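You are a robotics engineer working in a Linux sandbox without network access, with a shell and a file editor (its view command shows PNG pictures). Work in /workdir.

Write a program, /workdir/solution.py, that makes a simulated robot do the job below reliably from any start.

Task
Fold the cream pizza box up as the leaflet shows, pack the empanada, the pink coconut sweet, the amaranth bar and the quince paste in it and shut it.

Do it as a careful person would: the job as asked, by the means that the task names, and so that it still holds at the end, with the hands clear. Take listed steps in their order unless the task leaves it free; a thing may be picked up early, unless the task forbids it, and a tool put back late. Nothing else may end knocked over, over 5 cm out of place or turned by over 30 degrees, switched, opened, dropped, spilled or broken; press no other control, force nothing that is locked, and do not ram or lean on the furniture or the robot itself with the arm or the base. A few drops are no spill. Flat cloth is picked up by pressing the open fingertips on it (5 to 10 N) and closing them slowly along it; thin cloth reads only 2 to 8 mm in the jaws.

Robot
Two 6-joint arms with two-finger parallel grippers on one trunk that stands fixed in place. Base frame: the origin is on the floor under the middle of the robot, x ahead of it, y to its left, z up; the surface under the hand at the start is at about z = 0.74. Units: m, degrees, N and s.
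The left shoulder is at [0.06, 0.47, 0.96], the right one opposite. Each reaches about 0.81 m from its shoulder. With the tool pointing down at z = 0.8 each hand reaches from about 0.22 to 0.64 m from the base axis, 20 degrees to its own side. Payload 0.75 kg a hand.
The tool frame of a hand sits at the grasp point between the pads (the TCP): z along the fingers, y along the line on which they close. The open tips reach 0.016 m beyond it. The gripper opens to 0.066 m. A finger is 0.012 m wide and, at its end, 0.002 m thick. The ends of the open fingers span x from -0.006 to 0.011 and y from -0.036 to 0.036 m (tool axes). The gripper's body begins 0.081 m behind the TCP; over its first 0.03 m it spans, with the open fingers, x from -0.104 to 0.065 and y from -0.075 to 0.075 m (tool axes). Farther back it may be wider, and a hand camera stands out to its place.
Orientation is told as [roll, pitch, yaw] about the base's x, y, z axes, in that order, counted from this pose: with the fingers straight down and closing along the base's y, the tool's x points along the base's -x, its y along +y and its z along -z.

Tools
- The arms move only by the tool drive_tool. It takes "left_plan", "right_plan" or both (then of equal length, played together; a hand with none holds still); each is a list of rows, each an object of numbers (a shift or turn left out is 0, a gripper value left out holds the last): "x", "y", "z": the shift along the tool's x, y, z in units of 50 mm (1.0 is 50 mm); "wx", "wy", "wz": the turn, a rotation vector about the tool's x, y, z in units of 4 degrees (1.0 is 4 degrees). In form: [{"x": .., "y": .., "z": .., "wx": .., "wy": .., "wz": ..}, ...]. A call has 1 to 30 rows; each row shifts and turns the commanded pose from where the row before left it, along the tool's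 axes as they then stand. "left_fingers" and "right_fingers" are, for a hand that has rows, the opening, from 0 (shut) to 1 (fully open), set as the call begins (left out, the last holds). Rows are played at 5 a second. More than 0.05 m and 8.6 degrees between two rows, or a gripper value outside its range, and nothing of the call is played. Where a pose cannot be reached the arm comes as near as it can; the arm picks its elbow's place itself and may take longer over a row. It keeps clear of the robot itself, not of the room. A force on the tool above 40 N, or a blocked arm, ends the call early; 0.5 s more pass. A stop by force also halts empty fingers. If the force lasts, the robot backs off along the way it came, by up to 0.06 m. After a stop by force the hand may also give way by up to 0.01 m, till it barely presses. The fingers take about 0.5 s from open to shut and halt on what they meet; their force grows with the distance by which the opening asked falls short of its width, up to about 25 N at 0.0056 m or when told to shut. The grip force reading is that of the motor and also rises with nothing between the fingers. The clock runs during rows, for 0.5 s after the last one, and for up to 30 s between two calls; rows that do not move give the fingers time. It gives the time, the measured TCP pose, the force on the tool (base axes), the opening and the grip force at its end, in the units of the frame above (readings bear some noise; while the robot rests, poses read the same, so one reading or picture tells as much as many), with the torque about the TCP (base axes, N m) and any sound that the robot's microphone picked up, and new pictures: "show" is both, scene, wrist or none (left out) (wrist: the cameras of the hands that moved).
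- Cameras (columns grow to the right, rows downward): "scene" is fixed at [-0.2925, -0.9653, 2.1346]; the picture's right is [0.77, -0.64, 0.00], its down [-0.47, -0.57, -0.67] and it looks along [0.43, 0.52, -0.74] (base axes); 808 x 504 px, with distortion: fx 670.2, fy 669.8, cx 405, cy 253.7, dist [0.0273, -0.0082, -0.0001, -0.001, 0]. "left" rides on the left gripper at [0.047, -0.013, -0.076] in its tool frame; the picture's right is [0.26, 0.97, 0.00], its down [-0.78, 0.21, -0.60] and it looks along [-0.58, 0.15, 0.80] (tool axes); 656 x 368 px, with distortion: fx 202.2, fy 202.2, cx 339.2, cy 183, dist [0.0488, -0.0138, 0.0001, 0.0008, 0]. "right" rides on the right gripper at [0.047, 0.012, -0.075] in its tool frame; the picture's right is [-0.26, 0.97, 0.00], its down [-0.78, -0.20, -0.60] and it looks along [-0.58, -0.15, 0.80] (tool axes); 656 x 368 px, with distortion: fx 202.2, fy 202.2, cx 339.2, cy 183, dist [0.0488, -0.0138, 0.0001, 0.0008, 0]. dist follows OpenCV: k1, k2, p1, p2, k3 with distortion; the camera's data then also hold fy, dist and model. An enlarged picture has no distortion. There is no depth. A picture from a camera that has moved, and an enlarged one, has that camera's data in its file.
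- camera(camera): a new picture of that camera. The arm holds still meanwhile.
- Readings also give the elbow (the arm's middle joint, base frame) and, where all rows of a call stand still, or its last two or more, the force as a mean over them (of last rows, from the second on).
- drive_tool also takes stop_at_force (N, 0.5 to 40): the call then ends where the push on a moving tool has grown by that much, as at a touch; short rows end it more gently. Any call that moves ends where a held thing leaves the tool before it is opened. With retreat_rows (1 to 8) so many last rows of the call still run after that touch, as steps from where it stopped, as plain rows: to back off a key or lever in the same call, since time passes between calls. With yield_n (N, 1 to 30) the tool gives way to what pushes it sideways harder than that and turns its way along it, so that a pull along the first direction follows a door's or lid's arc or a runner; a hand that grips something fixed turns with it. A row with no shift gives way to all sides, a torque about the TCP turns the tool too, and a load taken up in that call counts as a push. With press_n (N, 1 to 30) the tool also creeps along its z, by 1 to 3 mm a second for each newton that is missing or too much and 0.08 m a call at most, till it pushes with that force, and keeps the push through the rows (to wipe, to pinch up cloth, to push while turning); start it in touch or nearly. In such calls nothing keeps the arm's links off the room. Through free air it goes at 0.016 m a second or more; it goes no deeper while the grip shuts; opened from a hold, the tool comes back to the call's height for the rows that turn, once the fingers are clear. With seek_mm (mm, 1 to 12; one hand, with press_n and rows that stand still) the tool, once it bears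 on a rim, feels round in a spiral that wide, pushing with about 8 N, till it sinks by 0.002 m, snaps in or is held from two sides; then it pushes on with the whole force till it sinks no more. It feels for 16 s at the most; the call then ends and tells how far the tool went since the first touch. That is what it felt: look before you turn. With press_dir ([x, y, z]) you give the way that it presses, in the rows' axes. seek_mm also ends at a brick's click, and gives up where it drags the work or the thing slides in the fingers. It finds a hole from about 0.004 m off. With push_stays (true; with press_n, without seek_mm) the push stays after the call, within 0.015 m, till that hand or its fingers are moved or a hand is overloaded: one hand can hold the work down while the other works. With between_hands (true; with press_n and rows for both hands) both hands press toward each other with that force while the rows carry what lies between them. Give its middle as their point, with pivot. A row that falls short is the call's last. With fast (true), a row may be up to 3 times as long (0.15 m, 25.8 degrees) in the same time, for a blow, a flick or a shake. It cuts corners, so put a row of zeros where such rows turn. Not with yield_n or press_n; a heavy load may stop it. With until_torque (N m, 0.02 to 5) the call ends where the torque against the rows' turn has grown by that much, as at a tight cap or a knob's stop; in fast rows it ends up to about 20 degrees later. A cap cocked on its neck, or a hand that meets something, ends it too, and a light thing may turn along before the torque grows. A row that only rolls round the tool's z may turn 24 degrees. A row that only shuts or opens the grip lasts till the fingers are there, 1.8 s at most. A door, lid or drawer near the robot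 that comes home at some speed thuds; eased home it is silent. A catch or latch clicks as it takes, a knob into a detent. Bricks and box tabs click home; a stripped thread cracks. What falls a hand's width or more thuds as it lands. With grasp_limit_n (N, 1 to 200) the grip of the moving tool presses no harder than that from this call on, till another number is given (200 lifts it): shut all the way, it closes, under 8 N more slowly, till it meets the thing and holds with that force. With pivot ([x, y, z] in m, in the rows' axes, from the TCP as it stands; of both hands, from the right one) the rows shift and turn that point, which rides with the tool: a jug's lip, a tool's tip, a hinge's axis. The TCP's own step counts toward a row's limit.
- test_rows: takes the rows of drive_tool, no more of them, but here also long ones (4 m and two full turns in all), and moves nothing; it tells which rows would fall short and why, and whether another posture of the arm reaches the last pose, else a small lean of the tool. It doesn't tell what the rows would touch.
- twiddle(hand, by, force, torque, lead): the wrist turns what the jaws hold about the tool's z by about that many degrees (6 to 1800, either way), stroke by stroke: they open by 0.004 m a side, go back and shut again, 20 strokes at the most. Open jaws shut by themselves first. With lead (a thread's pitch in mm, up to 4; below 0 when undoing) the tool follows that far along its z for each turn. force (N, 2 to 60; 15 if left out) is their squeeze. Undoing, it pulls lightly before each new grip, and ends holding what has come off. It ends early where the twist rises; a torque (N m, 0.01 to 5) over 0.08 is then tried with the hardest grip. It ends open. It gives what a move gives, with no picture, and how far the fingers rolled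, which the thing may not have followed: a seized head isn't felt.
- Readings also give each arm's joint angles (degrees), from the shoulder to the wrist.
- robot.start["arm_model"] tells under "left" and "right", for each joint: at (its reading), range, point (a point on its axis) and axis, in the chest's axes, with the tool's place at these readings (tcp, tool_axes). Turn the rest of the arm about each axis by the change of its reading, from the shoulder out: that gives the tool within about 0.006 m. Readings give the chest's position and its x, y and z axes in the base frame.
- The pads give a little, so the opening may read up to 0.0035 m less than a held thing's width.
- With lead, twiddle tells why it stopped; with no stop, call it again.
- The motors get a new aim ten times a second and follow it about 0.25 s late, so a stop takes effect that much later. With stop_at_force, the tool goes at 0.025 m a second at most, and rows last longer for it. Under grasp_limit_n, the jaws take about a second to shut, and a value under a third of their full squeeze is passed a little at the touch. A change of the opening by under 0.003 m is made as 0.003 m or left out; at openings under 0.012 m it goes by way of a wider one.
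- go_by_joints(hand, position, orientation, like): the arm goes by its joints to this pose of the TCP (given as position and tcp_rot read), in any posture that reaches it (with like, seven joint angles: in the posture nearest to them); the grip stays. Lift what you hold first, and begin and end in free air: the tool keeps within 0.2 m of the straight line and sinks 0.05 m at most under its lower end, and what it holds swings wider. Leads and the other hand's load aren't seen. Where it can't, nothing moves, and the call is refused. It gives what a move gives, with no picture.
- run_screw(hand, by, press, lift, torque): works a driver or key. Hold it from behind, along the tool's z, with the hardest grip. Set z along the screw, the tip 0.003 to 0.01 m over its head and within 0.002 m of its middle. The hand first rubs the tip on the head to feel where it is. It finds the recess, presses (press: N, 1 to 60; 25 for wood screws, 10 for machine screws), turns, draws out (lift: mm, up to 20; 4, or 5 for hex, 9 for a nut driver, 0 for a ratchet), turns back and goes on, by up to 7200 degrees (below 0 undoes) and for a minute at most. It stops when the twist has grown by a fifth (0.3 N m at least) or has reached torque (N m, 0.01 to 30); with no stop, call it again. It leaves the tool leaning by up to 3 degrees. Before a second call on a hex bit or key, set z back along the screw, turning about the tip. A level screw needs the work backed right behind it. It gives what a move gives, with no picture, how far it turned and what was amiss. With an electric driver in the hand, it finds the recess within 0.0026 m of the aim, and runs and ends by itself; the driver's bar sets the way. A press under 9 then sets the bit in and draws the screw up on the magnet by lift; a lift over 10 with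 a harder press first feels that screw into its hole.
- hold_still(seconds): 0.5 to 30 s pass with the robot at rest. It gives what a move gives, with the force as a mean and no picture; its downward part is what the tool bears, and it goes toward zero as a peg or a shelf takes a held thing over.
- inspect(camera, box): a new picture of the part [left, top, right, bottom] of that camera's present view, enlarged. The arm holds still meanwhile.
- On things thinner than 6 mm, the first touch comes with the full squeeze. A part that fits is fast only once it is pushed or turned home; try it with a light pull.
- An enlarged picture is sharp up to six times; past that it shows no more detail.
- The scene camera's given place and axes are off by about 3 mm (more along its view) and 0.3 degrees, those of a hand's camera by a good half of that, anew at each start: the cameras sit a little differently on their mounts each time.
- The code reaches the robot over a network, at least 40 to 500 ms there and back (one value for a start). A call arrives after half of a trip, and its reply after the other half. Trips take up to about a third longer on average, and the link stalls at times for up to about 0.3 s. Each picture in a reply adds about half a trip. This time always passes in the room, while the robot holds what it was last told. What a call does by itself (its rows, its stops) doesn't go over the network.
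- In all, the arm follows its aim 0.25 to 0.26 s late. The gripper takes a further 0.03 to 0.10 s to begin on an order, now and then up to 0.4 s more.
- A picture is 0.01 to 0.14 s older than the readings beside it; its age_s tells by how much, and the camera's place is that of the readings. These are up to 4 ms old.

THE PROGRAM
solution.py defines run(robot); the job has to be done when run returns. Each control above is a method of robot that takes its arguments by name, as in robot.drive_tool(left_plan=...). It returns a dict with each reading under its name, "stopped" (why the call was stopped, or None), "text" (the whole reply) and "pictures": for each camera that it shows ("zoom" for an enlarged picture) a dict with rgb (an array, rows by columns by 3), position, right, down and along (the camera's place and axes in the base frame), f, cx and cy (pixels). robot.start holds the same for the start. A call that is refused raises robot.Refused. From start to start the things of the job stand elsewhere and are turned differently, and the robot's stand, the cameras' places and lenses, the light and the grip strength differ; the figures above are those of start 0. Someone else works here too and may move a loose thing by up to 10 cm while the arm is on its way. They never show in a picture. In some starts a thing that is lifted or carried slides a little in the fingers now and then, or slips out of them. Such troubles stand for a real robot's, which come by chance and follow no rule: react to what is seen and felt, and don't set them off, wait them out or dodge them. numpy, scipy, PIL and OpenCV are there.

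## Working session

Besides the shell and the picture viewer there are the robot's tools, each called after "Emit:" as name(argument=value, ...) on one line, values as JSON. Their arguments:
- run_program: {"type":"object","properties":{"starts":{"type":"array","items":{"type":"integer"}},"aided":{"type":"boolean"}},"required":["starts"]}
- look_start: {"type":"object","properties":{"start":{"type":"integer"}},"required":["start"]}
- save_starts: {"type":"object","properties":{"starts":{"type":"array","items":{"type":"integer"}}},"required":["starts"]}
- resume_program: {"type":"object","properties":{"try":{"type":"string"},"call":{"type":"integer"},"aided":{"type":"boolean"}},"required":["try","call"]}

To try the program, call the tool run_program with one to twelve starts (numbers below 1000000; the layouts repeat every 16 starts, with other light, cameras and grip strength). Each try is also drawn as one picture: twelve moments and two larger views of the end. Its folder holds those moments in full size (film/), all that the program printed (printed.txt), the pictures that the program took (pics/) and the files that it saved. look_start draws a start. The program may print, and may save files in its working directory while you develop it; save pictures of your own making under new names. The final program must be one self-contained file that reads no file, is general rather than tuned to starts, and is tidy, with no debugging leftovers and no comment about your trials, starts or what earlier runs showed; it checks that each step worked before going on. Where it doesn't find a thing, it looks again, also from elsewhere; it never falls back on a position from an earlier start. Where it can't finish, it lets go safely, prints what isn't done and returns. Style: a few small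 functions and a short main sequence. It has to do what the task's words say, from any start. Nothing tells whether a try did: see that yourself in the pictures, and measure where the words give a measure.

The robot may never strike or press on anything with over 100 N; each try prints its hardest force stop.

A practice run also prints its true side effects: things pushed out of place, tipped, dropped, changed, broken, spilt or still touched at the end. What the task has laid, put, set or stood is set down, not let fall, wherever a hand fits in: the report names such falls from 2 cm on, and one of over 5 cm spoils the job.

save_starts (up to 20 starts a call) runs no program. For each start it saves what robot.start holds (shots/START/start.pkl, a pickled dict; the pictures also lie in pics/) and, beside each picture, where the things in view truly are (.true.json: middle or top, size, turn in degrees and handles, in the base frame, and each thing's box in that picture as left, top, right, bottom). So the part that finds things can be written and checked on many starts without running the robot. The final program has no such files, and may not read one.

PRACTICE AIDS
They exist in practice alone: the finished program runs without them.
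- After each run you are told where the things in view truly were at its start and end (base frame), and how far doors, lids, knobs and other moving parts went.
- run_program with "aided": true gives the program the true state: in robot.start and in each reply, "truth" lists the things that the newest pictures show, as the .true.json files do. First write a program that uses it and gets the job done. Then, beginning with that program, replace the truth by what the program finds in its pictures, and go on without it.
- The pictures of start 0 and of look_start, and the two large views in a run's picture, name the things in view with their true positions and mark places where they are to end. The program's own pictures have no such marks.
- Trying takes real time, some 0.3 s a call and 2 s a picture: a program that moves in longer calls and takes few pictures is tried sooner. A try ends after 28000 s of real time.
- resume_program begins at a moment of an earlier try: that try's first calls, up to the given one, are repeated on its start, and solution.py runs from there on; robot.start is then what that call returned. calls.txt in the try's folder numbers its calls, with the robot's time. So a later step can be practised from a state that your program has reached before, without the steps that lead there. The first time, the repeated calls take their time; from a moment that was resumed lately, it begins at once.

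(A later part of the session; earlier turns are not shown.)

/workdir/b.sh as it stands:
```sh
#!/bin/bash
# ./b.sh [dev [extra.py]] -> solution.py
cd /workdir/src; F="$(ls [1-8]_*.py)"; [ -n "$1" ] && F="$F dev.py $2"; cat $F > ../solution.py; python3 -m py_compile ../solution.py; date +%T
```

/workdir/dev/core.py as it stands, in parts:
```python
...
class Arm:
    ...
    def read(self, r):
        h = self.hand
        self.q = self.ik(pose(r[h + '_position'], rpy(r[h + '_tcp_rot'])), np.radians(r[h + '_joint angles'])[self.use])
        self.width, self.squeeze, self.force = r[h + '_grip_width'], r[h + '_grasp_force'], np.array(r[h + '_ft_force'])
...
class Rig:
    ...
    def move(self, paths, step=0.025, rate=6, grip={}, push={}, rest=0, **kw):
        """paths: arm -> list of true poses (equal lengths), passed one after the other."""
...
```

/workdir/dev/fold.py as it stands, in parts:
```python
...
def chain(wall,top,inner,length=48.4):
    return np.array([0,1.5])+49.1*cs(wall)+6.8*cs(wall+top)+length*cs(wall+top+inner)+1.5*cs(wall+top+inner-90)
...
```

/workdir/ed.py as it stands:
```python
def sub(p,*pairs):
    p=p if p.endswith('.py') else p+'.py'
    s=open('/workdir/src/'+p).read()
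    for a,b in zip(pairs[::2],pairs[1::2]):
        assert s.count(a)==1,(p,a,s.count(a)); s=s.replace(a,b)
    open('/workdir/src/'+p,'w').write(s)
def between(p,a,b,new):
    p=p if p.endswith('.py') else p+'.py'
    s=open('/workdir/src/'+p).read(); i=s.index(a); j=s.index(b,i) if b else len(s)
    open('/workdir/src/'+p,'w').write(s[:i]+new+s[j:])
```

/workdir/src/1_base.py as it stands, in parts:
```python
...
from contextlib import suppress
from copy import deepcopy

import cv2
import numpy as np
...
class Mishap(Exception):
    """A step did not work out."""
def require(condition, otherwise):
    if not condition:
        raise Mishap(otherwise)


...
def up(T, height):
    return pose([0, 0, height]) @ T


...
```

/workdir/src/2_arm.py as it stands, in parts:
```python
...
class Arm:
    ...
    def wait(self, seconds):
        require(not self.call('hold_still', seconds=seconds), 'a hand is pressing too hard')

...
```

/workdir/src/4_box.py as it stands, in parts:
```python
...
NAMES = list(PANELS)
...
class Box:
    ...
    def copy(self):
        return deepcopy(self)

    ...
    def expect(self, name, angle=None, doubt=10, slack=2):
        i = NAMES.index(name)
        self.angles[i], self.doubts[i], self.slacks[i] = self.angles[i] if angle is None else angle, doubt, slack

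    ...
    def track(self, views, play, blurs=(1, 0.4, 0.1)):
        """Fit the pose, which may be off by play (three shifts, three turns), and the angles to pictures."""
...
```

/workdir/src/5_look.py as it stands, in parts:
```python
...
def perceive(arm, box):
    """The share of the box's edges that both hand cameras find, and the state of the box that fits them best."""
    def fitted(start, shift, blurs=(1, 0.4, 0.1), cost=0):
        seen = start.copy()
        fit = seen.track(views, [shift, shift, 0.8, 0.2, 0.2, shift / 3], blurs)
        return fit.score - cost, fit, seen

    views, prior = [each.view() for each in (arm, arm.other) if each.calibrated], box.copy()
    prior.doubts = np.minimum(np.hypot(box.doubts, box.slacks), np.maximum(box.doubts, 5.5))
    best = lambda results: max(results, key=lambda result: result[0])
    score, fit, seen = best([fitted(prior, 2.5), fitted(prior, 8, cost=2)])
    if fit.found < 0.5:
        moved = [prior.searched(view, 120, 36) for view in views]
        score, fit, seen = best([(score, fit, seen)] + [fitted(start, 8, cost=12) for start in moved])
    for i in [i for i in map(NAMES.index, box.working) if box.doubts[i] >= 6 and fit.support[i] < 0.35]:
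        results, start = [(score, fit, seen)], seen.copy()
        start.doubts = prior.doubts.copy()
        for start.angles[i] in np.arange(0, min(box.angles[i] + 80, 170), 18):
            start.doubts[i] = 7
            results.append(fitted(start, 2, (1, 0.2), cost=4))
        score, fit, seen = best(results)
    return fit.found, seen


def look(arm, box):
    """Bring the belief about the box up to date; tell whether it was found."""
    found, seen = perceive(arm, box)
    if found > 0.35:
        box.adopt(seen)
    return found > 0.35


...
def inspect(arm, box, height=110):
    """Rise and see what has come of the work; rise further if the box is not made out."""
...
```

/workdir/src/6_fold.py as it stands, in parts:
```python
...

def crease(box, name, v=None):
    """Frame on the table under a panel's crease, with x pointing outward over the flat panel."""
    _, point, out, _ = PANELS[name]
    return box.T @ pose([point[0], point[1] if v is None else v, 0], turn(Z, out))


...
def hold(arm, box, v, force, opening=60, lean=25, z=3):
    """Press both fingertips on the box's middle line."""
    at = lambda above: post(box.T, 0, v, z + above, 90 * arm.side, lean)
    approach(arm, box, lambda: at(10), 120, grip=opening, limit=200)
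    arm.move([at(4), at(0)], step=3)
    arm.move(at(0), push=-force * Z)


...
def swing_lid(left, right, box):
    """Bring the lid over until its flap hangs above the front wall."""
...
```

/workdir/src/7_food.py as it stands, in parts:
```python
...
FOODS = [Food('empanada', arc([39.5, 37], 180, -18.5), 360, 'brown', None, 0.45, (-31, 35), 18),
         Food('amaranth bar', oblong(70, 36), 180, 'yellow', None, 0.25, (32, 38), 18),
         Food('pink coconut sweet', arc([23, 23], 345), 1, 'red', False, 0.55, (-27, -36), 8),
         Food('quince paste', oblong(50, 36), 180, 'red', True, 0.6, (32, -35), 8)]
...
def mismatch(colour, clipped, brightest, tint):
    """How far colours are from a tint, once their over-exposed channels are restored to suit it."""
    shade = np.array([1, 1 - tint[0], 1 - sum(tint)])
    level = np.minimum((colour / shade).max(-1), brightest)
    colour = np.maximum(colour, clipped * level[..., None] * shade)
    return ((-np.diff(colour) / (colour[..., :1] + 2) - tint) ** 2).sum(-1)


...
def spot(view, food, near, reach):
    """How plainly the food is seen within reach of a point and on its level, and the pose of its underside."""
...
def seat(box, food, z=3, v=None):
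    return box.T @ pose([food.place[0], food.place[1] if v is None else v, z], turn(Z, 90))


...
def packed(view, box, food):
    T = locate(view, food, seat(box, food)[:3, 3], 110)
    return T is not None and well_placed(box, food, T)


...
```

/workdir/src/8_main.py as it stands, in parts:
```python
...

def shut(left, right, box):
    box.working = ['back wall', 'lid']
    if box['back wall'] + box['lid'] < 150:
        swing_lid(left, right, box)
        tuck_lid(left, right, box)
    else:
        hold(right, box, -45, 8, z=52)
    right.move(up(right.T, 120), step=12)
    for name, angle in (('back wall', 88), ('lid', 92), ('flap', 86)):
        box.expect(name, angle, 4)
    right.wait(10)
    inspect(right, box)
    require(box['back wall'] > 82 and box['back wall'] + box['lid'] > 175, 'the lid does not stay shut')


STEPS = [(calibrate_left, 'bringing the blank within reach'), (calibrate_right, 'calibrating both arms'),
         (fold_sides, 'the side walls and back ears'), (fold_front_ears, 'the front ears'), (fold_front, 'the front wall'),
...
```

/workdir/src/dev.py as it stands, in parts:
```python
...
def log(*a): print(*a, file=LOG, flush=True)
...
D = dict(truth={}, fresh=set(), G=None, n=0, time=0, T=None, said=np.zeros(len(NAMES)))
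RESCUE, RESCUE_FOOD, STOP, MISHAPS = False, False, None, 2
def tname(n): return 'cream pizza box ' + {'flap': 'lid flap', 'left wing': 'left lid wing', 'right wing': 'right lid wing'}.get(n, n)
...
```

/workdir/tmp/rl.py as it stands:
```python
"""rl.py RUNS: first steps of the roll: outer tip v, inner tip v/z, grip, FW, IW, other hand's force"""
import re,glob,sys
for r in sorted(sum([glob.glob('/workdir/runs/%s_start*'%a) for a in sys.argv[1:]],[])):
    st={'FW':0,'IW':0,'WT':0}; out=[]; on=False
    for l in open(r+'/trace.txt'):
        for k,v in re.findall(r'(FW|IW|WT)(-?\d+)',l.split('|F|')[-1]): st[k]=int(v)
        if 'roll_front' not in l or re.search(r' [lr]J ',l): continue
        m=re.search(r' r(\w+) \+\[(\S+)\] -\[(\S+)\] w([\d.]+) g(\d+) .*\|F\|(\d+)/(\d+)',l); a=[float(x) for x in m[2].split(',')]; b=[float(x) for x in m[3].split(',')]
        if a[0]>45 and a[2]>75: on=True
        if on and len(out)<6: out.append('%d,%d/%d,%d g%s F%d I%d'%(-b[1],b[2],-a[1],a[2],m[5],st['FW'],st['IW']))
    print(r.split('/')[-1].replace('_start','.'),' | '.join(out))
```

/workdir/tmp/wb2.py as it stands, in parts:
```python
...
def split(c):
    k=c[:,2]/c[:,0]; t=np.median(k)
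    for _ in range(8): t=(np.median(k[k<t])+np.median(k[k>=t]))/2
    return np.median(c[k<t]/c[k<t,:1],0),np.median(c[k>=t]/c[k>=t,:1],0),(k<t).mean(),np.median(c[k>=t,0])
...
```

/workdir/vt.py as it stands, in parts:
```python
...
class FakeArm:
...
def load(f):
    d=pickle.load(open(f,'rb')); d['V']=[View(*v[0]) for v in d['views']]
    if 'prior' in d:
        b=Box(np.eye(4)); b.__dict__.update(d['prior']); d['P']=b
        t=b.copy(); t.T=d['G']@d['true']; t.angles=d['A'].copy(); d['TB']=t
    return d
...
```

```bash
cd /workdir && find runs -type f | wc -l; find runs -type f | head -20; du -sh runs tmp shots src 2>/dev/null; ls; ls tmp | head -80
```

```text
5697
runs/059_start13/log.txt
runs/059_start13/calls.txt
runs/059_start13/solution.py
runs/059_start13/data/085_look.pkl
runs/059_start13/data/138_look.pkl
runs/059_start13/data/075_look.pkl
runs/059_start13/data/105_look.pkl
runs/059_start13/data/143_look.pkl
runs/059_start13/data/004_look.pkl
runs/059_start13/data/022_look.pkl
runs/059_start13/data/078_look.pkl
runs/059_start13/data/026_cal.pkl
runs/059_start13/data/072_look.pkl
runs/059_start13/data/156_look.pkl
runs/059_start13/data/073_look.pkl
runs/059_start13/data/124_look.pkl
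runs/059_start13/data/100_look.pkl
runs/059_start13/data/082_look.pkl
runs/059_start13/data/036_look.pkl
runs/059_start13/data/136_look.pkl
7.3G	runs
190M	tmp
217M	shots
124K	src
__pycache__
at.sh
b.sh
dev
dry.py
ed.py
ev.py
fv.py
fv2.py
geo.py
lg.sh
lgs.sh
mk.sh
mont.py
ov.py
pics
rect.py
runs
shots
solution.py
src
start0
tmp
tr.sh
vt.py
a.png
an1.py
an2.py
an3.py
an4.py
an5.py
an6.py
an7.py
an8.py
b.png
c.png
c1.py
c2.py
c3.py
c4.py
cal.py
design.py
design2.py
dev_053
e.py
e4.bak
fb.py
fd.py
fitdrag.py
fits.pkl
flat.png
fr.py
fs.py
log.txt
m.png
marks
scenes0.png
scenes1.png
scenes2.png
scenes3.png
src_075b
src_077
src_078
srch.py
sv.py
sv2.py
t1.py
t2.py
t3.py
top.py
top_a.png
top_b.png
wb.py
wb2.py
work.pkl
```

```bash
cd /workdir; ls -la src; sleep 60; find runs -type f | wc -l; du -sh runs; ls fv3.py tmp/rl.py; for d in runs/07*; do echo -n "$(basename $d):$(find $d -type f | wc -l) "; done; echo; ls tmp/marks | tail -5; ps aux | head -20
```

```text
total 128
drwxr-xr-x  2 agent agent  4096 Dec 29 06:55 .
drwxr-xr-x 10 agent agent  4096 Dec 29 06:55 ..
-rw-r--r--  1 agent agent  2217 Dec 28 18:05 1_base.py
-rw-r--r--  1 agent agent  9124 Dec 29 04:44 2_arm.py
-rw-r--r--  1 agent agent  3010 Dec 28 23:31 3_view.py
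-rw-r--r--  1 agent agent 14165 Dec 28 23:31 4_box.py
-rw-r--r--  1 agent agent  7336 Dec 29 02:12 5_look.py
-rw-r--r--  1 agent agent 21720 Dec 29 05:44 6_fold.py
-rw-r--r--  1 agent agent 10318 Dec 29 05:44 7_food.py
-rw-r--r--  1 agent agent  6806 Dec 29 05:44 8_main.py
-rw-r--r--  1 agent agent 11242 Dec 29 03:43 dev.py
-rw-r--r--  1 agent agent   518 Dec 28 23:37 x_crimp.py
-rw-r--r--  1 agent agent  1521 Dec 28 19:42 x_drag.py
-rw-r--r--  1 agent agent  1907 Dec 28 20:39 x_hold.py
-rw-r--r--  1 agent agent   509 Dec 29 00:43 x_seat.py
-rw-r--r--  1 agent agent    32 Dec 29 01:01 x_stop.py
5697
7.3G	runs
070_start23:18 071_start18:138 071_start24:116 071_start27:137 071_start33:126 071_start37:139 071_start44:138 071_start46:132 071_start51:139 072_start37:7 073_start37:11 074_start24:161 074_start48:87 074_start52:73 074_start54:45 074_start55:124 074_start57:80 074_start58:91 074_start61:123 074_start63:156 075_start64:0 075_start65:0 075_start66:0 075_start67:0 075_start68:0 075_start69:0 075_start70:0 075_start71:0 075_start72:0 075_start73:0 075_start74:0 075_start75:0 076_start72:1 077_start76:0 077_start77:0 077_start78:0 077_start79:0 077_start80:0 077_start81:0 077_start82:0 077_start83:0 077_start84:0 077_start85:0 078_start86:0 078_start87:0 078_start88:0 078_start89:0 078_start90:0 078_start91:0 078_start92:0 078_start93:0 078_start94:0 078_start95:0 078_start96:0 078_start98:0 079_start90:0 
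979.5_0.3931.pkl
980.5_0.4529.pkl
981.1_0.4681.pkl
986.7_0.4573.pkl
999.0_0.3855.pkl
USER       PID %CPU %MEM    VSZ   RSS TTY      STAT START   TIME COMMAND
root         1  3.3  0.3  62752 12408 ?        S<Ll 06:44   0:25 /process_api --firecracker-init --addr 0.0.0.0:2024 --max-ws-buffer-size 32768 --block-local-connections --log-vsock-port 5002 --control-vsock-port 5001 --listen-vsock-port 2024 --tcp-readiness-only --auth-required
root         2  0.0  0.0      0     0 ?        S    06:44   0:00 [kthreadd]
root         3  0.0  0.0      0     0 ?        S    06:44   0:00 [pool_workqueue_release]
root         4  0.0  0.0      0     0 ?        I<   06:44   0:00 [kworker/R-rcu_gp]
root         5  0.0  0.0      0     0 ?        I<   06:44   0:00 [kworker/R-sync_wq]
root         6  0.0  0.0      0     0 ?        I<   06:44   0:00 [kworker/R-kvfree_rcu_reclaim]
root         7  0.0  0.0      0     0 ?        I<   06:44   0:00 [kworker/R-slub_flushwq]
root         8  0.0  0.0      0     0 ?        I<   06:44   0:00 [kworker/R-netns]
root         9  0.0  0.0      0     0 ?        I    06:44   0:00 [kworker/0:0-cgroup_pidlist_destroy]
root        10  0.0  0.0      0     0 ?        I<   06:44   0:00 [kworker/0:0H-kblockd]
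root        12  0.0  0.0      0     0 ?        I    06:44   0:00 [kworker/u8:0-ext4-rsv-conversion]
root        13  0.0  0.0      0     0 ?        I<   06:44   0:00 [kworker/R-mm_percpu_wq]
root        14  0.0  0.0      0     0 ?        S    06:44   0:00 [ksoftirqd/0]
root        15  0.0  0.0      0     0 ?        I    06:44   0:00 [rcu_preempt]
root        16  0.0  0.0      0     0 ?        S    06:44   0:00 [rcu_exp_par_gp_kthread_worker/0]
root        17  0.0  0.0      0     0 ?        S    06:44   0:00 [rcu_exp_gp_kthread_worker]
root        18  0.0  0.0      0     0 ?        S    06:44   0:00 [migration/0]
root        19  0.0  0.0      0     0 ?        I<   06:44   0:00 [kworker/R-vmap_drain]
root        20  0.0  0.0      0     0 ?        I<   06:44   0:00 [kworker/R-vmap_drain_helpers]ls: cannot access 'fv3.py': No such file or directory
ls: cannot access 'tmp/rl.py': No such file or directory
```

```bash
cd /workdir && ls tmp/marks | grep -c . ; ls tmp/marks | grep "^1329"; ls -lt tmp/marks | head -3; diff <(cat src/[1-8]_*.py src/dev.py) solution.py; diff -r tmp/src_078 src | head -120
```

```text
414
total 171880
-rw-r--r-- 1 agent agent   10708 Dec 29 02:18 130.0_0.2988.pkl
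-rw-r--r-- 1 agent agent   10815 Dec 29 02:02 1975.8_0.3888.pkl
1737a1738,1744
> 
> tuck0, TRIED = tuck_lid, []
> def tuck_lid(left, right, box):
>     if not TRIED:
>         TRIED.append(1); left.wait(3)
>         raise Mishap('injected')
>     return tuck0(left, right, box)
Only in src: 1_base.py
Only in src: 2_arm.py
Only in src: 3_view.py
Only in src: 4_box.py
Only in src: 5_look.py
Only in src: 6_fold.py
Only in src: 7_food.py
Only in src: 8_main.py
Only in src: dev.py
Only in src: x_crimp.py
Only in src: x_drag.py
Only in src: x_hold.py
Only in src: x_seat.py
Only in src: x_stop.py
```

```bash
cd /workdir && for d in runs/0[0-6]*; do rm -rf $d/data; done; du -sh tmp/* | sort -h | tail -4; du -sh runs; cat vt.py | head -40; cat tmp/sv2.py; tail -8 runs/074_start24/log.txt; ls runs/074_start24/data | tail -8
```

```text
2.7M	tmp/scenes3.png
2.7M	tmp/top_a.png
2.9M	tmp/m.png
168M	tmp/marks
2.8G	runs
"""Offline helpers for the tracker."""
import pickle,sys,time,glob,json
for f in sorted(glob.glob('/workdir/src/[1-5]_*.py')): exec(compile(open(f).read(),f,'exec'))
np.set_printoptions(precision=1,suppress=True,linewidth=200)
def tname(n): return 'cream pizza box '+{'flap':'lid flap','left wing':'left lid wing','right wing':'right lid wing'}.get(n,n)
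SH=dict(zip(NAMES,'- FW WT IW BW LID LF SL FL BL WL SR FR BR WR'.split()))
def overlay(view,box,s=2):
    im=cv2.resize(view.rgb.clip(0,255).astype(np.uint8)[...,::-1],None,fx=s,fy=s,interpolation=cv2.INTER_CUBIC).copy()
    m=cv2.resize(view.clear,None,fx=s,fy=s)<0.5; im[m]=im[m]//2+np.array([50,0,0],np.uint8)
    panel,mid,half,across,kind=box.outline(view.T[:3,3])
    ok=apply(inv(view.T),mid)[:,2]>25
    for a,b,k in zip(view.project(mid-0.4*half)[ok],view.project(mid+0.4*half)[ok],kind[ok]):
        if np.abs(a).max()<2000: cv2.line(im,tuple(np.round(((a+.5)*s-.5)*16).astype(int)),tuple(np.round(((b+.5)*s-.5)*16).astype(int)),{1:(0,255,0),0:(0,0,255),-1:(255,255,0)}[k],1,cv2.LINE_AA,4)
    return im
def sheet(ims,cols,out='/workdir/tmp/a.png'):
    while len(ims)%cols: ims.append(np.zeros_like(ims[0]))
    cv2.imwrite(out,np.vstack([np.hstack(ims[r:r+cols]) for r in range(0,len(ims),cols)]))
class FakeArm:
    def __init__(s,v,o=None): s.v=v; s.other=o; s.calibrated=v is not None
    def view(s): return s.v
def load(f):
    d=pickle.load(open(f,'rb')); d['V']=[View(*v[0]) for v in d['views']]
    if 'prior' in d:
        b=Box(np.eye(4)); b.__dict__.update(d['prior']); d['P']=b
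        t=b.copy(); t.T=d['G']@d['true']; t.angles=d['A'].copy(); d['TB']=t
    return d
def relook(d,box=None):
    b=(box or d['P']).copy(); a=FakeArm(d['V'][0],FakeArm(d["V"][1] if len(d["V"])>1 else None)); ok=look(a,b,*d['args'][0],**d['args'][1]); return ok,b
"""sv2.py RUN:n[:view] ... raw views from several runs"""
exec(open('/workdir/vt.py').read())
ims=[]
for a in sys.argv[1:]:
    r,n,*k=a.split(':'); d=pickle.load(open(glob.glob('/workdir/runs/%s*/data/%03d_*.pkl'%(r,int(n)))[0],'rb'))
    v=d['views'][int(k[0]) if k else 0]; im=v[0][0]['rgb'][...,::-1].copy(); cv2.putText(im,a+' '+d['tag']+' '+v[1]+' %s'%v[0][1].round(2),(4,16),0,.5,(0,255,255),1); ims.append(im)
sheet(ims,2)
155 packed quin 0.55 [-8  0  0  4] [ 29 -36   3] 92
MARK pack 1675.1 [401. -42.] 1 FW89 WT91 IW88 BW43 LID7 LF60 SL90 FL90 BL89 WL95 SR90 FR90 BR89 WR96 55:35
156 hold  | OFF [ 1 -4  0] IW+9
157 raise_lid  | OFF [1 1 0] IW+9
158 tuck_lid BW90 LID67 | OFF [ 0 -1  0] IW+9
159 shut:LF BW88 LID93 LF86 | OFF [-1 -1  0] IW+9
MARK shut 1760.8 [402. -45.] 1 FW89 WT91 IW89 BW88 LID93 LF86 SL90 FL90 BL90 WL95 SR90 FR90 BR89 WR95 57:50
END FW89 WT91 IW89 BW88 LID93 LF86 SL90 FL90 BL90 WL95 SR90 FR90 BR89 WR95
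152_food.pkl
153_food.pkl
154_food.pkl
155_food.pkl
156_look.pkl
157_look.pkl
158_look.pkl
159_look.pkl
```

```bash
cd /workdir && rm -rf tmp/src_078 && cp -r src tmp/src_079 && find tmp/marks -size +100k -delete; cat > tmp/e.py <<'EOF'
from ed import *
between('5_look.py', "    for i in [i for i in map(NAMES.index, box.working)", "    return fit.found, seen", '''    chain = [NAMES.index(name) for name in box.working]
    if chain and box.doubts[chain[-1]] >= 6 and fit.support[chain[-1]] < 0.35:
        results, start = [(score, fit, seen)], seen.copy()
        start.doubts = prior.doubts.copy()
        start.doubts[chain] = 7
        for start.angles[chain] in product(*[np.arange(0, min(box.angles[i] + 80, 170 / len(chain) + 10), 18) for i in chain]):
            results.append(fitted(start, 2, (1, 0.2), cost=4))
        score, fit, seen = best(results)
''')
sub('1_base.py', "from copy import deepcopy\n", "from copy import deepcopy\nfrom itertools import product\n")
EOF
PYTHONPATH=. python3 tmp/e.py && cat > tmp/lid.py <<'EOF'
"""lid.py RUNS: recover the lid's state from wrong beliefs"""
exec(open('/workdir/vt.py').read())
from multiprocessing import Pool
cv2.setNumThreads(1)
def one(r):
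    out=[]
    for f in sorted(glob.glob(r+'/data/*look.pkl'))[-4:]:
        d=load(f)
        if d['tag'].split(':')[0] not in ('hold','raise_lid','shut','find'): continue
        s='%s %s true %d,%d:'%(r[-11:],d['tag'],d['A'][4],d['A'][5])
        for bw,lid,doubt in ((88,92,6),(90,66,12),(43,7,12)):
            b=d['P'].copy(); b.working=['back wall','lid']; b.expect('back wall',bw,doubt); b.expect('lid',lid,doubt)
            a=FakeArm(d['V'][0],FakeArm(d['V'][1])); t=time.time(); found,seen=perceive(a,b)
            sup=seen.copy().track(d['V'],[1,1,.5,.2,.2,.3],(0.1,)).support
            s+=' | %d,%d f%.2f s%.2f %ds'%(seen['back wall'],seen['lid'],found,sup[5],time.time()-t)
        out.append(s)
    return out
if __name__=='__main__':
    for o in Pool(2).map(one,[r for a in sys.argv[1:] for r in sorted(glob.glob(f'/workdir/runs/{a}*'))],1): print('\n'.join(o))
EOF
nproc; python3 tmp/lid.py 074_start24 074_start63 074_start61 071_start18 071_start27 071_start44 071_start51
```

```text
2
074_start24 hold true 42,7: | 84,93 f0.64 s0.61 1s | 84,93 f0.65 s0.63 1s | 43,5 f0.65 s0.00 22s
074_start24 raise_lid true 42,7: | 84,94 f0.45 s0.64 1s | 96,82 f0.32 s0.64 1s | 48,0 f0.78 s0.33 9s
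074_start24 shut:LF true 87,93: | 87,92 f0.89 s0.89 0s | 87,92 f0.90 s0.88 0s | 87,92 f0.78 s0.90 21s
074_start63 hold true 42,7: | 35,15 f0.64 s0.00 23s | 91,86 f0.52 s0.65 1s | 42,6 f0.65 s0.00 19s
074_start63 raise_lid true 42,7: | 92,86 f0.47 s0.64 2s | 96,82 f0.39 s0.64 1s | 42,7 f0.79 s0.00 9s
074_start63 shut:LF true 87,93: | 86,93 f0.89 s0.83 0s | 87,92 f0.89 s0.85 0s | 86,92 f0.89 s0.88 22s

071_start18 hold true 41,6: | 80,96 f0.70 s0.75 1s | 81,95 f0.70 s0.75 1s | 48,-2 f0.67 s0.00 19s
071_start18 raise_lid true 41,6: | 32,17 f0.87 s0.00 10s | 33,17 f0.89 s0.00 11s | 35,13 f0.86 s0.33 8s
071_start18 shut true 87,92: | 88,90 f0.85 s0.90 0s | 88,90 f0.77 s0.91 0s | 89,88 f0.87 s0.93 22s
071_start27 hold true 42,7: | 43,5 f0.65 s0.00 18s | 89,87 f0.60 s0.76 1s | 43,6 f0.65 s0.00 17s
071_start27 raise_lid true 42,7: | 90,88 f0.45 s0.80 1s | 104,73 f0.24 s0.81 1s | 42,7 f0.85 s0.00 8s
071_start27 shut true 87,92: | 88,90 f0.70 s0.88 0s | 89,89 f0.73 s0.89 0s | 89,88 f0.71 s0.92 23s
071_start44 hold true 87,91: | 85,92 f0.65 s0.89 1s | 101,75 f0.51 s0.92 2s | 90,87 f0.58 s0.93 27s
071_start44 raise_lid true 87,91: | 90,88 f0.96 s0.91 0s | 90,87 f0.95 s0.90 0s | 100,77 f0.94 s0.95 24s
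071_start44 shut true 87,94: | 89,90 f0.64 s0.82 0s | 89,90 f0.64 s0.82 0s | 89,90 f0.83 s0.82 24s
071_start51 hold true 42,7: | 81,95 f0.62 s0.50 1s | 83,93 f0.57 s0.49 20s | 44,4 f0.56 s0.00 21s
071_start51 raise_lid true 42,7: | 85,93 f0.48 s0.73 2s | 104,72 f0.21 s0.62 1s | 42,7 f0.80 s0.00 9s
071_start51 shut true 87,92: | 87,91 f0.66 s0.89 0s | 88,90 f0.67 s0.89 0s | 101,72 f0.83 s0.93 17s
```

```bash
cd /workdir && cat > tmp/e.py <<'EOF'
from ed import *
between('8_main.py', "def shut(", "STEPS = [", '''def shut(left, right, box):
    box.working = ['back wall', 'lid']
    try:
        if box['back wall'] + box['lid'] < 150:
            swing_lid(left, right, box)
            tuck_lid(left, right, box)
        else:
            hold(right, box, -45, 8, z=52)
        check_lid(right, box)
    except Mishap:
        for name, angle in AJAR.items():
            box.expect(name, angle)
        raise


''')
sub('8_main.py', "def shut(", '''def check_lid(arm, box):
    """Take the hand off the lid and see that it stays down and hides the food."""
    arm.move(up(arm.T, 120), step=12)
    for name, angle in SHUT.items():
        box.expect(name, angle, 4)
    arm.wait(10)
    inspect(arm, box)
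    view = arm.view()
    hidden = sum(not packed(view, box, food) for food in FOODS) > 2
    require(hidden and box['back wall'] > 82 and box['back wall'] + box['lid'] > 175, 'the lid does not stay shut')


def shut(''')
sub('6_fold.py', "\n\n\ndef crease(", """
SHUT = {'back wall': 88, 'lid': 92, 'flap': 86}
AJAR = {'back wall': 45, 'lid': 25, 'flap': 62}


def crease(""")
EOF
PYTHONPATH=. python3 tmp/e.py && cat > tmp/lid2.py <<'EOF'
exec(open('/workdir/vt.py').read()); exec(open('/workdir/src/7_food.py').read())
for r in [r for a in sys.argv[1:] for r in sorted(glob.glob(f'/workdir/runs/{a}*'))]:
    for f in sorted(glob.glob(r+'/data/*look.pkl'))[-4:]:
        d=load(f)
        if d['tag'].split(':')[0] not in ('hold','shut') or d['A'][4]<30: continue
        print(r[-11:],d['tag'],d['A'][4:6],[('%.2f'%spot(d['V'][0],food,seat(d['TB'],food)[:3,3],110)[0],int(packed(d['V'][0],d['TB'],food))) for food in FOODS])
EOF
python3 tmp/lid2.py 074 071
cat > src/x_lid.py <<'EOF'

tuck0, TRIED = tuck_lid, []
def tuck_lid(left, right, box):
    if TRIED: return tuck0(left, right, box)
    TRIED.append(1); kind = int(D['time']) % 4; log('INJECT', kind)
    if kind == 0: left.wait(3); raise Mishap('injected')
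    if kind == 1: tuck0(left, right, box); raise Mishap('injected')
    count, move0 = [0], right.move
    def dev_move(*a, **k):
        move0(*a, **k); count[0] += 1
        if count[0] == (9 if kind == 2 else 13): right.move = move0; del right.__dict__['move']; raise Mishap('injected')
    right.move = dev_move
    return tuck0(left, right, box)
EOF
sed -i 's/RESCUE, RESCUE_FOOD, STOP, MISHAPS = False, False, None, 2/RESCUE, RESCUE_FOOD, STOP, MISHAPS = False, False, None, 4/' src/dev.py; ./b.sh dev x_lid.py
```

```text
074_start24 hold [42.7  7.3] [('0.87', 1), ('0.57', 1), ('0.84', 1), ('0.91', 1)]
074_start24 shut:LF [87.5 93.3] [('0.19', 0), ('0.09', 0), ('0.13', 0), ('0.00', 0)]
074_start55 hold [42.2  7.4] [('0.89', 1), ('0.52', 1), ('0.84', 1), ('0.92', 1)]
074_start55 shut:LF [87.5 93.3] [('0.17', 0), ('0.08', 0), ('0.17', 0), ('0.00', 0)]
074_start63 hold [42.4  7.1] [('0.89', 1), ('0.50', 1), ('0.88', 1), ('0.91', 1)]
074_start63 shut:LF [87.5 93.6] [('0.18', 0), ('0.09', 0), ('0.17', 0), ('0.00', 0)]
071_start18 hold [41.2  6.6] [('0.90', 1), ('0.59', 1), ('0.85', 1), ('0.90', 1)]
071_start18 shut [87.4 92.4] [('0.34', 0), ('0.08', 0), ('0.17', 0), ('0.00', 0)]
071_start27 hold [42.8  7.2] [('0.86', 1), ('0.54', 1), ('0.82', 1), ('0.93', 1)]
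071_start27 shut [87.5 92.2] [('0.15', 0), ('0.07', 0), ('0.14', 0), ('0.00', 0)]
071_start33 hold [43.   8.4] [('0.89', 1), ('0.70', 1), ('0.83', 1), ('0.90', 1)]
071_start33 shut [87.5 93.1] [('0.14', 0), ('0.09', 0), ('0.14', 0), ('0.00', 0)]
071_start37 hold [42.7  7.5] [('0.90', 1), ('0.63', 1), ('0.88', 1), ('0.87', 1)]
071_start37 shut [87.4 92. ] [('0.17', 0), ('0.08', 0), ('0.11', 0), ('0.00', 0)]
071_start44 hold [87.3 91.4] [('0.07', 0), ('0.03', 0), ('0.17', 0), ('0.00', 0)]
071_start44 shut [87.5 94.1] [('0.18', 0), ('0.07', 0), ('0.15', 0), ('0.00', 0)]
071_start46 hold [42.8  7.3] [('0.89', 1), ('0.59', 1), ('0.77', 1), ('0.88', 1)]
071_start46 shut [87.4 91.9] [('0.16', 0), ('0.07', 0), ('0.16', 0), ('0.00', 0)]
071_start51 hold [42.5  7. ] [('0.86', 1), ('0.76', 1), ('0.87', 1), ('0.87', 1)]
071_start51 shut [87.5 92.5] [('0.32', 0), ('0.13', 0), ('0.27', 0), ('0.00', 0)]
07:04:46
```

Emit:
run_program(starts=[90,96,91,93,98,142,143,145,147,148,149,150], aided=true)

```text
start 90: the program ran to its end; ended at 1515 s after 844 calls; force stops 0; side effects: none; picture: runs/080_start90/film.png
truly, at the start (base frame, m): cream pizza box middle [0.517, 0.189, 0.741], turned -29.0 degrees; empanada middle [0.442, -0.297, 0.759], turned 152.0 degrees; cream pizza box inside top [0.518, 0.19, 0.743], turned -29.0 degrees; pink coconut sweet middle [0.477, -0.217, 0.759], turned 62.0 degrees; amaranth bar middle [0.568, -0.266, 0.758], turned 148.0 degrees; quince paste middle [0.534, -0.343, 0.758], turned 156.0 degrees; sweets board middle [0.505, -0.28, 0.744], turned 62.0 degrees; cream pizza box left front ear middle [0.37, 0.141, 0.741], turned to -0.0 degrees (shut 90.0, open 0.0); cream pizza box inner wall middle [0.437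, 0.043, 0.741], turned to 0.0 degrees (shut 90.0, open 0.0); cream pizza box wall top middle [0.45, 0.067, 0.741], turned to -0.0 degrees (shut 90.0, open 0.0); cream pizza box front wall middle [0.464, 0.091, 0.741], turned to -0.0 degrees (shut 90.0, open 0.0); cream pizza box left side middle [0.424, 0.24, 0.741], turned to 0.0 degrees (shut 90.0, open 0.0); cream pizza box right front ear middle [0.556, 0.039, 0.741], turned to -0.0 degrees (shut 90.0, open 0.0)
truly, at the end (base frame, m): cream pizza box middle [0.381, -0.051, 0.741], turned -3.0 degrees; cream pizza box inside top [0.381, -0.05, 0.743], turned -3.0 degrees; cream pizza box wall top middle [0.377, -0.135, 0.791], turned to 87.6 degrees (shut 90.0, open 0.0); cream pizza box left front ear middle [0.325, -0.132, 0.766], turned to 89.6 degrees (shut 90.0, open 0.0); cream pizza box front wall middle [0.377, -0.138, 0.766], turned to 89.4 degrees (shut 90.0, open 0.0); cream pizza box inner wall middle [0.377, -0.131, 0.767], turned to 91.6 degrees (shut 90.0, open 0.0); cream pizza box lid flap middle [0.378, -0.126, 0.766], turned to 85.9 degrees (shut 90.0, open 0.0); cream pizza box lid middle [0.381, -0.044, 0.788], turned to 93.8 degrees (shut 90.0, open 0.0); cream pizza box left side middle [0.299, -0.048, 0.766], turned to 89.4 degrees (shut 90.0, open 0.0); cream pizza box left lid wing middle [0.305, -0.044, 0.769], turned to 92.9 degrees (shut 90.0, open 0.0); sweets board middle [0.506, -0.28, 0.744], turned 62.0 degrees; cream pizza box right side middle [0.463, -0.055, 0.766], turned to 89.4 degrees (shut 90.0, open 0.0); cream pizza box left back ear middle [0.33, 0.034, 0.766], turned to 89.5 degrees (shut 90.0, open 0.0); cream pizza box back wall middle [0.385, 0.036, 0.766],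 turned to 87.5 degrees (shut 90.0, open 0.0)
truly, parts that move: cream pizza box left front ear turns from 90 (shut) to 0 (open) degrees: -0 at the start, -26.1 to 136.1 on the way, 89.6 at the end; cream pizza box inner wall turns from 90 (shut) to 0 (open) degrees: 0 at the start, 0 to 149.8 on the way, 91.6 at the end; cream pizza box wall top turns from 90 (shut) to 0 (open) degrees: -0 at the start, -1.2 to 89.4 on the way, 87.6 at the end; cream pizza box front wall turns from 90 (shut) to 0 (open) degrees: -0 at the start, -0.1 to 90.6 on the way, 89.4 at the end; cream pizza box left side turns from 90 (shut) to 0 (open) degrees: 0 at the start, 0 to 140.3 on the way, 89.4 at the end; cream pizza box right front ear turns from 90 (shut) to 0 (open) degrees: -0 at the start, -25 to 140.2 on the way, 89.6 at the end; cream pizza box right side turns from 90 (shut) to 0 (open) degrees: 0 at the start, 0 to 140.9 on the way, 89.4 at the end; cream pizza box back wall turns from 90 (shut) to 0 (open) degrees: -0 at the start, -0.1 to 90.5 on the way, 87.5 at the end
shut: injected

start 96: the program ran to its end; ended at 1762 s after 949 calls; force stops 0; side effects: none; picture: runs/080_start96/film.png
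truly, at the start (base frame, m): cream pizza box middle [0.457, 0.025, 0.741], turned -22.0 degrees; empanada middle [0.49, -0.38, 0.759], turned -95.0 degrees; cream pizza box inside top [0.458, 0.026, 0.743], turned -22.0 degrees; pink coconut sweet middle [0.404, -0.38, 0.759], turned 175.0 degrees; amaranth bar middle [0.413, -0.277, 0.758], turned -99.0 degrees; quince paste middle [0.497, -0.278, 0.758], turned -91.0 degrees; cream pizza box left front ear middle [0.317, -0.039, 0.741], turned to -0.0 degrees (shut 90.0, open 0.0); cream pizza box left side middle [0.359, 0.065, 0.741], turned to 0.0 degrees (shut 90.0, open 0.0); cream pizza box front wall middle [0.415, -0.078, 0.741], turned to -0.0 degrees (shut 90.0, open 0.0); cream pizza box wall top middle [0.404, -0.104, 0.741], turned to -0.0 degrees (shut 90.0, open 0.0); cream pizza box inner wall middle [0.394, -0.129, 0.741], turned to 0.0 degrees (shut 90.0, open 0.0); sweets board middle [0.45, -0.329, 0.744], turned 175.0 degrees; cream pizza box left back ear middle [0.402, 0.167, 0.741], turned to 0.0 degrees (shut 90.0, open 0.0); cream pizza box right front ear middle [0.513, -0.12, 0.741], turned to -0.0 degrees (shut 90.0, open 0.0); cream pizza box back wall middle [0.5, 0.128, 0.741], turned to -0.0 degrees (shut 90.0, open 0.0); cream pizza box right side middle [0.556, -0.016, 0.741], turned to 0.0 degrees (shut 90.0, open 0.0)
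truly, at the end (base frame, m): cream pizza box middle [0.412, -0.046, 0.741], turned 1.0 degrees; cream pizza box inside top [0.412, -0.044, 0.743], turned 1.0 degrees; cream pizza box wall top middle [0.413, -0.129, 0.791], turned to 87.8 degrees (shut 90.0, open 0.0); cream pizza box left front ear middle [0.361, -0.13, 0.766], turned to 89.6 degrees (shut 90.0, open 0.0); cream pizza box front wall middle [0.413, -0.132, 0.766], turned to 89.4 degrees (shut 90.0, open 0.0); cream pizza box inner wall middle [0.413, -0.125, 0.767], turned to 91.4 degrees (shut 90.0, open 0.0); cream pizza box lid flap middle [0.413, -0.121, 0.769], turned to 86.6 degrees (shut 90.0, open 0.0); sweets board middle [0.451, -0.328, 0.744], turned 175.0 degrees; cream pizza box left lid wing middle [0.336, -0.043, 0.771], turned to 93.5 degrees (shut 90.0, open 0.0); cream pizza box lid middle [0.412, -0.039, 0.79], turned to 93.1 degrees (shut 90.0, open 0.0); cream pizza box left side middle [0.33, -0.047, 0.766], turned to 89.3 degrees (shut 90.0, open 0.0); cream pizza box right lid wing middle [0.486, -0.04, 0.771], turned to 97.4 degrees (shut 90.0, open 0.0); cream pizza box right side middle [0.494, -0.044, 0.766], turned to 89.3 degrees (shut 90.0, open 0.0); cream pizza box left back ear middle [0.356, 0.037, 0.766], turned to 89.5 degrees (shut 90.0, open 0.0); cream pizza box back wall middle [0.411, 0.042, 0.766], turned to 87.6 degrees (shut 90.0, open 0.0); cream pizza box right back ear middle [0.465, 0.039, 0.766], turned to 89.5 degrees (shut 90.0, open 0.0)
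truly, parts that move: cream pizza box left front ear turns from 90 (shut) to 0 (open) degrees: -0 at the start, -25.8 to 135.8 on the way, 89.6 at the end; cream pizza box left side turns from 90 (shut) to 0 (open) degrees: 0 at the start, 0 to 140.7 on the way, 89.3 at the end; cream pizza box front wall turns from 90 (shut) to 0 (open) degrees: -0 at the start, -0.1 to 90.6 on the way, 89.4 at the end; cream pizza box wall top turns from 90 (shut) to 0 (open) degrees: -0 at the start, -0 to 89.8 on the way, 87.8 at the end; cream pizza box inner wall turns from 90 (shut) to 0 (open) degrees: 0 at the start, 0 to 148.4 on the way, 91.4 at the end; cream pizza box left back ear turns from 90 (shut) to 0 (open) degrees: 0 at the start, -12.9 to 152.7 on the way, 89.5 at the end; cream pizza box right front ear turns from 90 (shut) to 0 (open) degrees: -0 at the start, -26 to 136.1 on the way, 89.6 at the end; cream pizza box back wall turns from 90 (shut) to 0 (open) degrees: -0 at the start, -0.1 to 90.5 on the way, 87.6 at the end
shut: injected

start 91: the program ran to its end; ended at 1755 s after 1054 calls; force stops 1, the hardest at 40 N; side effects: none; picture: runs/080_start91/film.png
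truly, at the start (base frame, m): cream pizza box middle [0.382, 0.055, 0.741], turned 52.0 degrees; empanada middle [0.377, -0.336, 0.759], turned 178.0 degrees; cream pizza box inside top [0.381, 0.056, 0.743], turned 52.0 degrees; pink coconut sweet middle [0.374, -0.249, 0.759], turned 88.0 degrees; amaranth bar middle [0.477, -0.253, 0.758], turned 174.0 degrees; quince paste middle [0.48, -0.337, 0.758], turned -178.0 degrees; cream pizza box left side middle [0.316, -0.028, 0.741], turned to 0.0 degrees (shut 90.0, open 0.0); cream pizza box left back ear middle [0.23, 0.041, 0.741], turned to 0.0 degrees (shut 90.0, open 0.0); cream pizza box left front ear middle [0.405, -0.098, 0.741], turned to -0.0 degrees (shut 90.0, open 0.0); cream pizza box back wall middle [0.295, 0.124, 0.741], turned to -0.0 degrees (shut 90.0, open 0.0); sweets board middle [0.427, -0.293, 0.744], turned 88.0 degrees; cream pizza box front wall middle [0.469, -0.014, 0.741], turned to -0.0 degrees (shut 90.0, open 0.0); cream pizza box left lid wing middle [0.15, 0.117, 0.741], turned to 0.0 degrees (shut 90.0, open 0.0); cream pizza box wall top middle [0.491, -0.031, 0.741], turned to -0.0 degrees (shut 90.0, open 0.0); cream pizza box inner wall middle [0.513, -0.048, 0.741], turned to -0.0 degrees (shut 90.0, open 0.0); cream pizza box lid middle [0.212, 0.19, 0.741], turned to -0.0 degrees (shut 90.0, open 0.0)
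truly, at the end (base frame, m): cream pizza box middle [0.397, -0.067, 0.741], turned 4.0 degrees; cream pizza box inside top [0.396, -0.065, 0.743], turned 4.0 degrees; cream pizza box wall top middle [0.402, -0.15, 0.791], turned to 85.4 degrees (shut 90.0, open 0.0); cream pizza box left front ear middle [0.35, -0.153, 0.766], turned to 89.6 degrees (shut 90.0, open 0.0); cream pizza box front wall middle [0.402, -0.153, 0.766], turned to 89.4 degrees (shut 90.0, open 0.0); cream pizza box lid flap middle [0.402, -0.142, 0.77], turned to 87.1 degrees (shut 90.0, open 0.0); cream pizza box inner wall middle [0.402, -0.146, 0.767], turned to 93.7 degrees (shut 90.0, open 0.0); sweets board middle [0.427, -0.293, 0.744], turned 88.0 degrees; cream pizza box left lid wing middle [0.32, -0.068, 0.771], turned to 91.7 degrees (shut 90.0, open 0.0); cream pizza box left side middle [0.315, -0.072, 0.766], turned to 89.2 degrees (shut 90.0, open 0.0); cream pizza box lid middle [0.396, -0.06, 0.79], turned to 92.6 degrees (shut 90.0, open 0.0); cream pizza box right lid wing middle [0.472, -0.058, 0.771], turned to 93.0 degrees (shut 90.0, open 0.0); cream pizza box right side middle [0.478, -0.061, 0.766], turned to 89.2 degrees (shut 90.0, open 0.0); cream pizza box left back ear middle [0.337, 0.013, 0.766], turned to 89.5 degrees (shut 90.0, open 0.0); cream pizza box back wall middle [0.391, 0.021, 0.766], turned to 87.4 degrees (shut 90.0, open 0.0)
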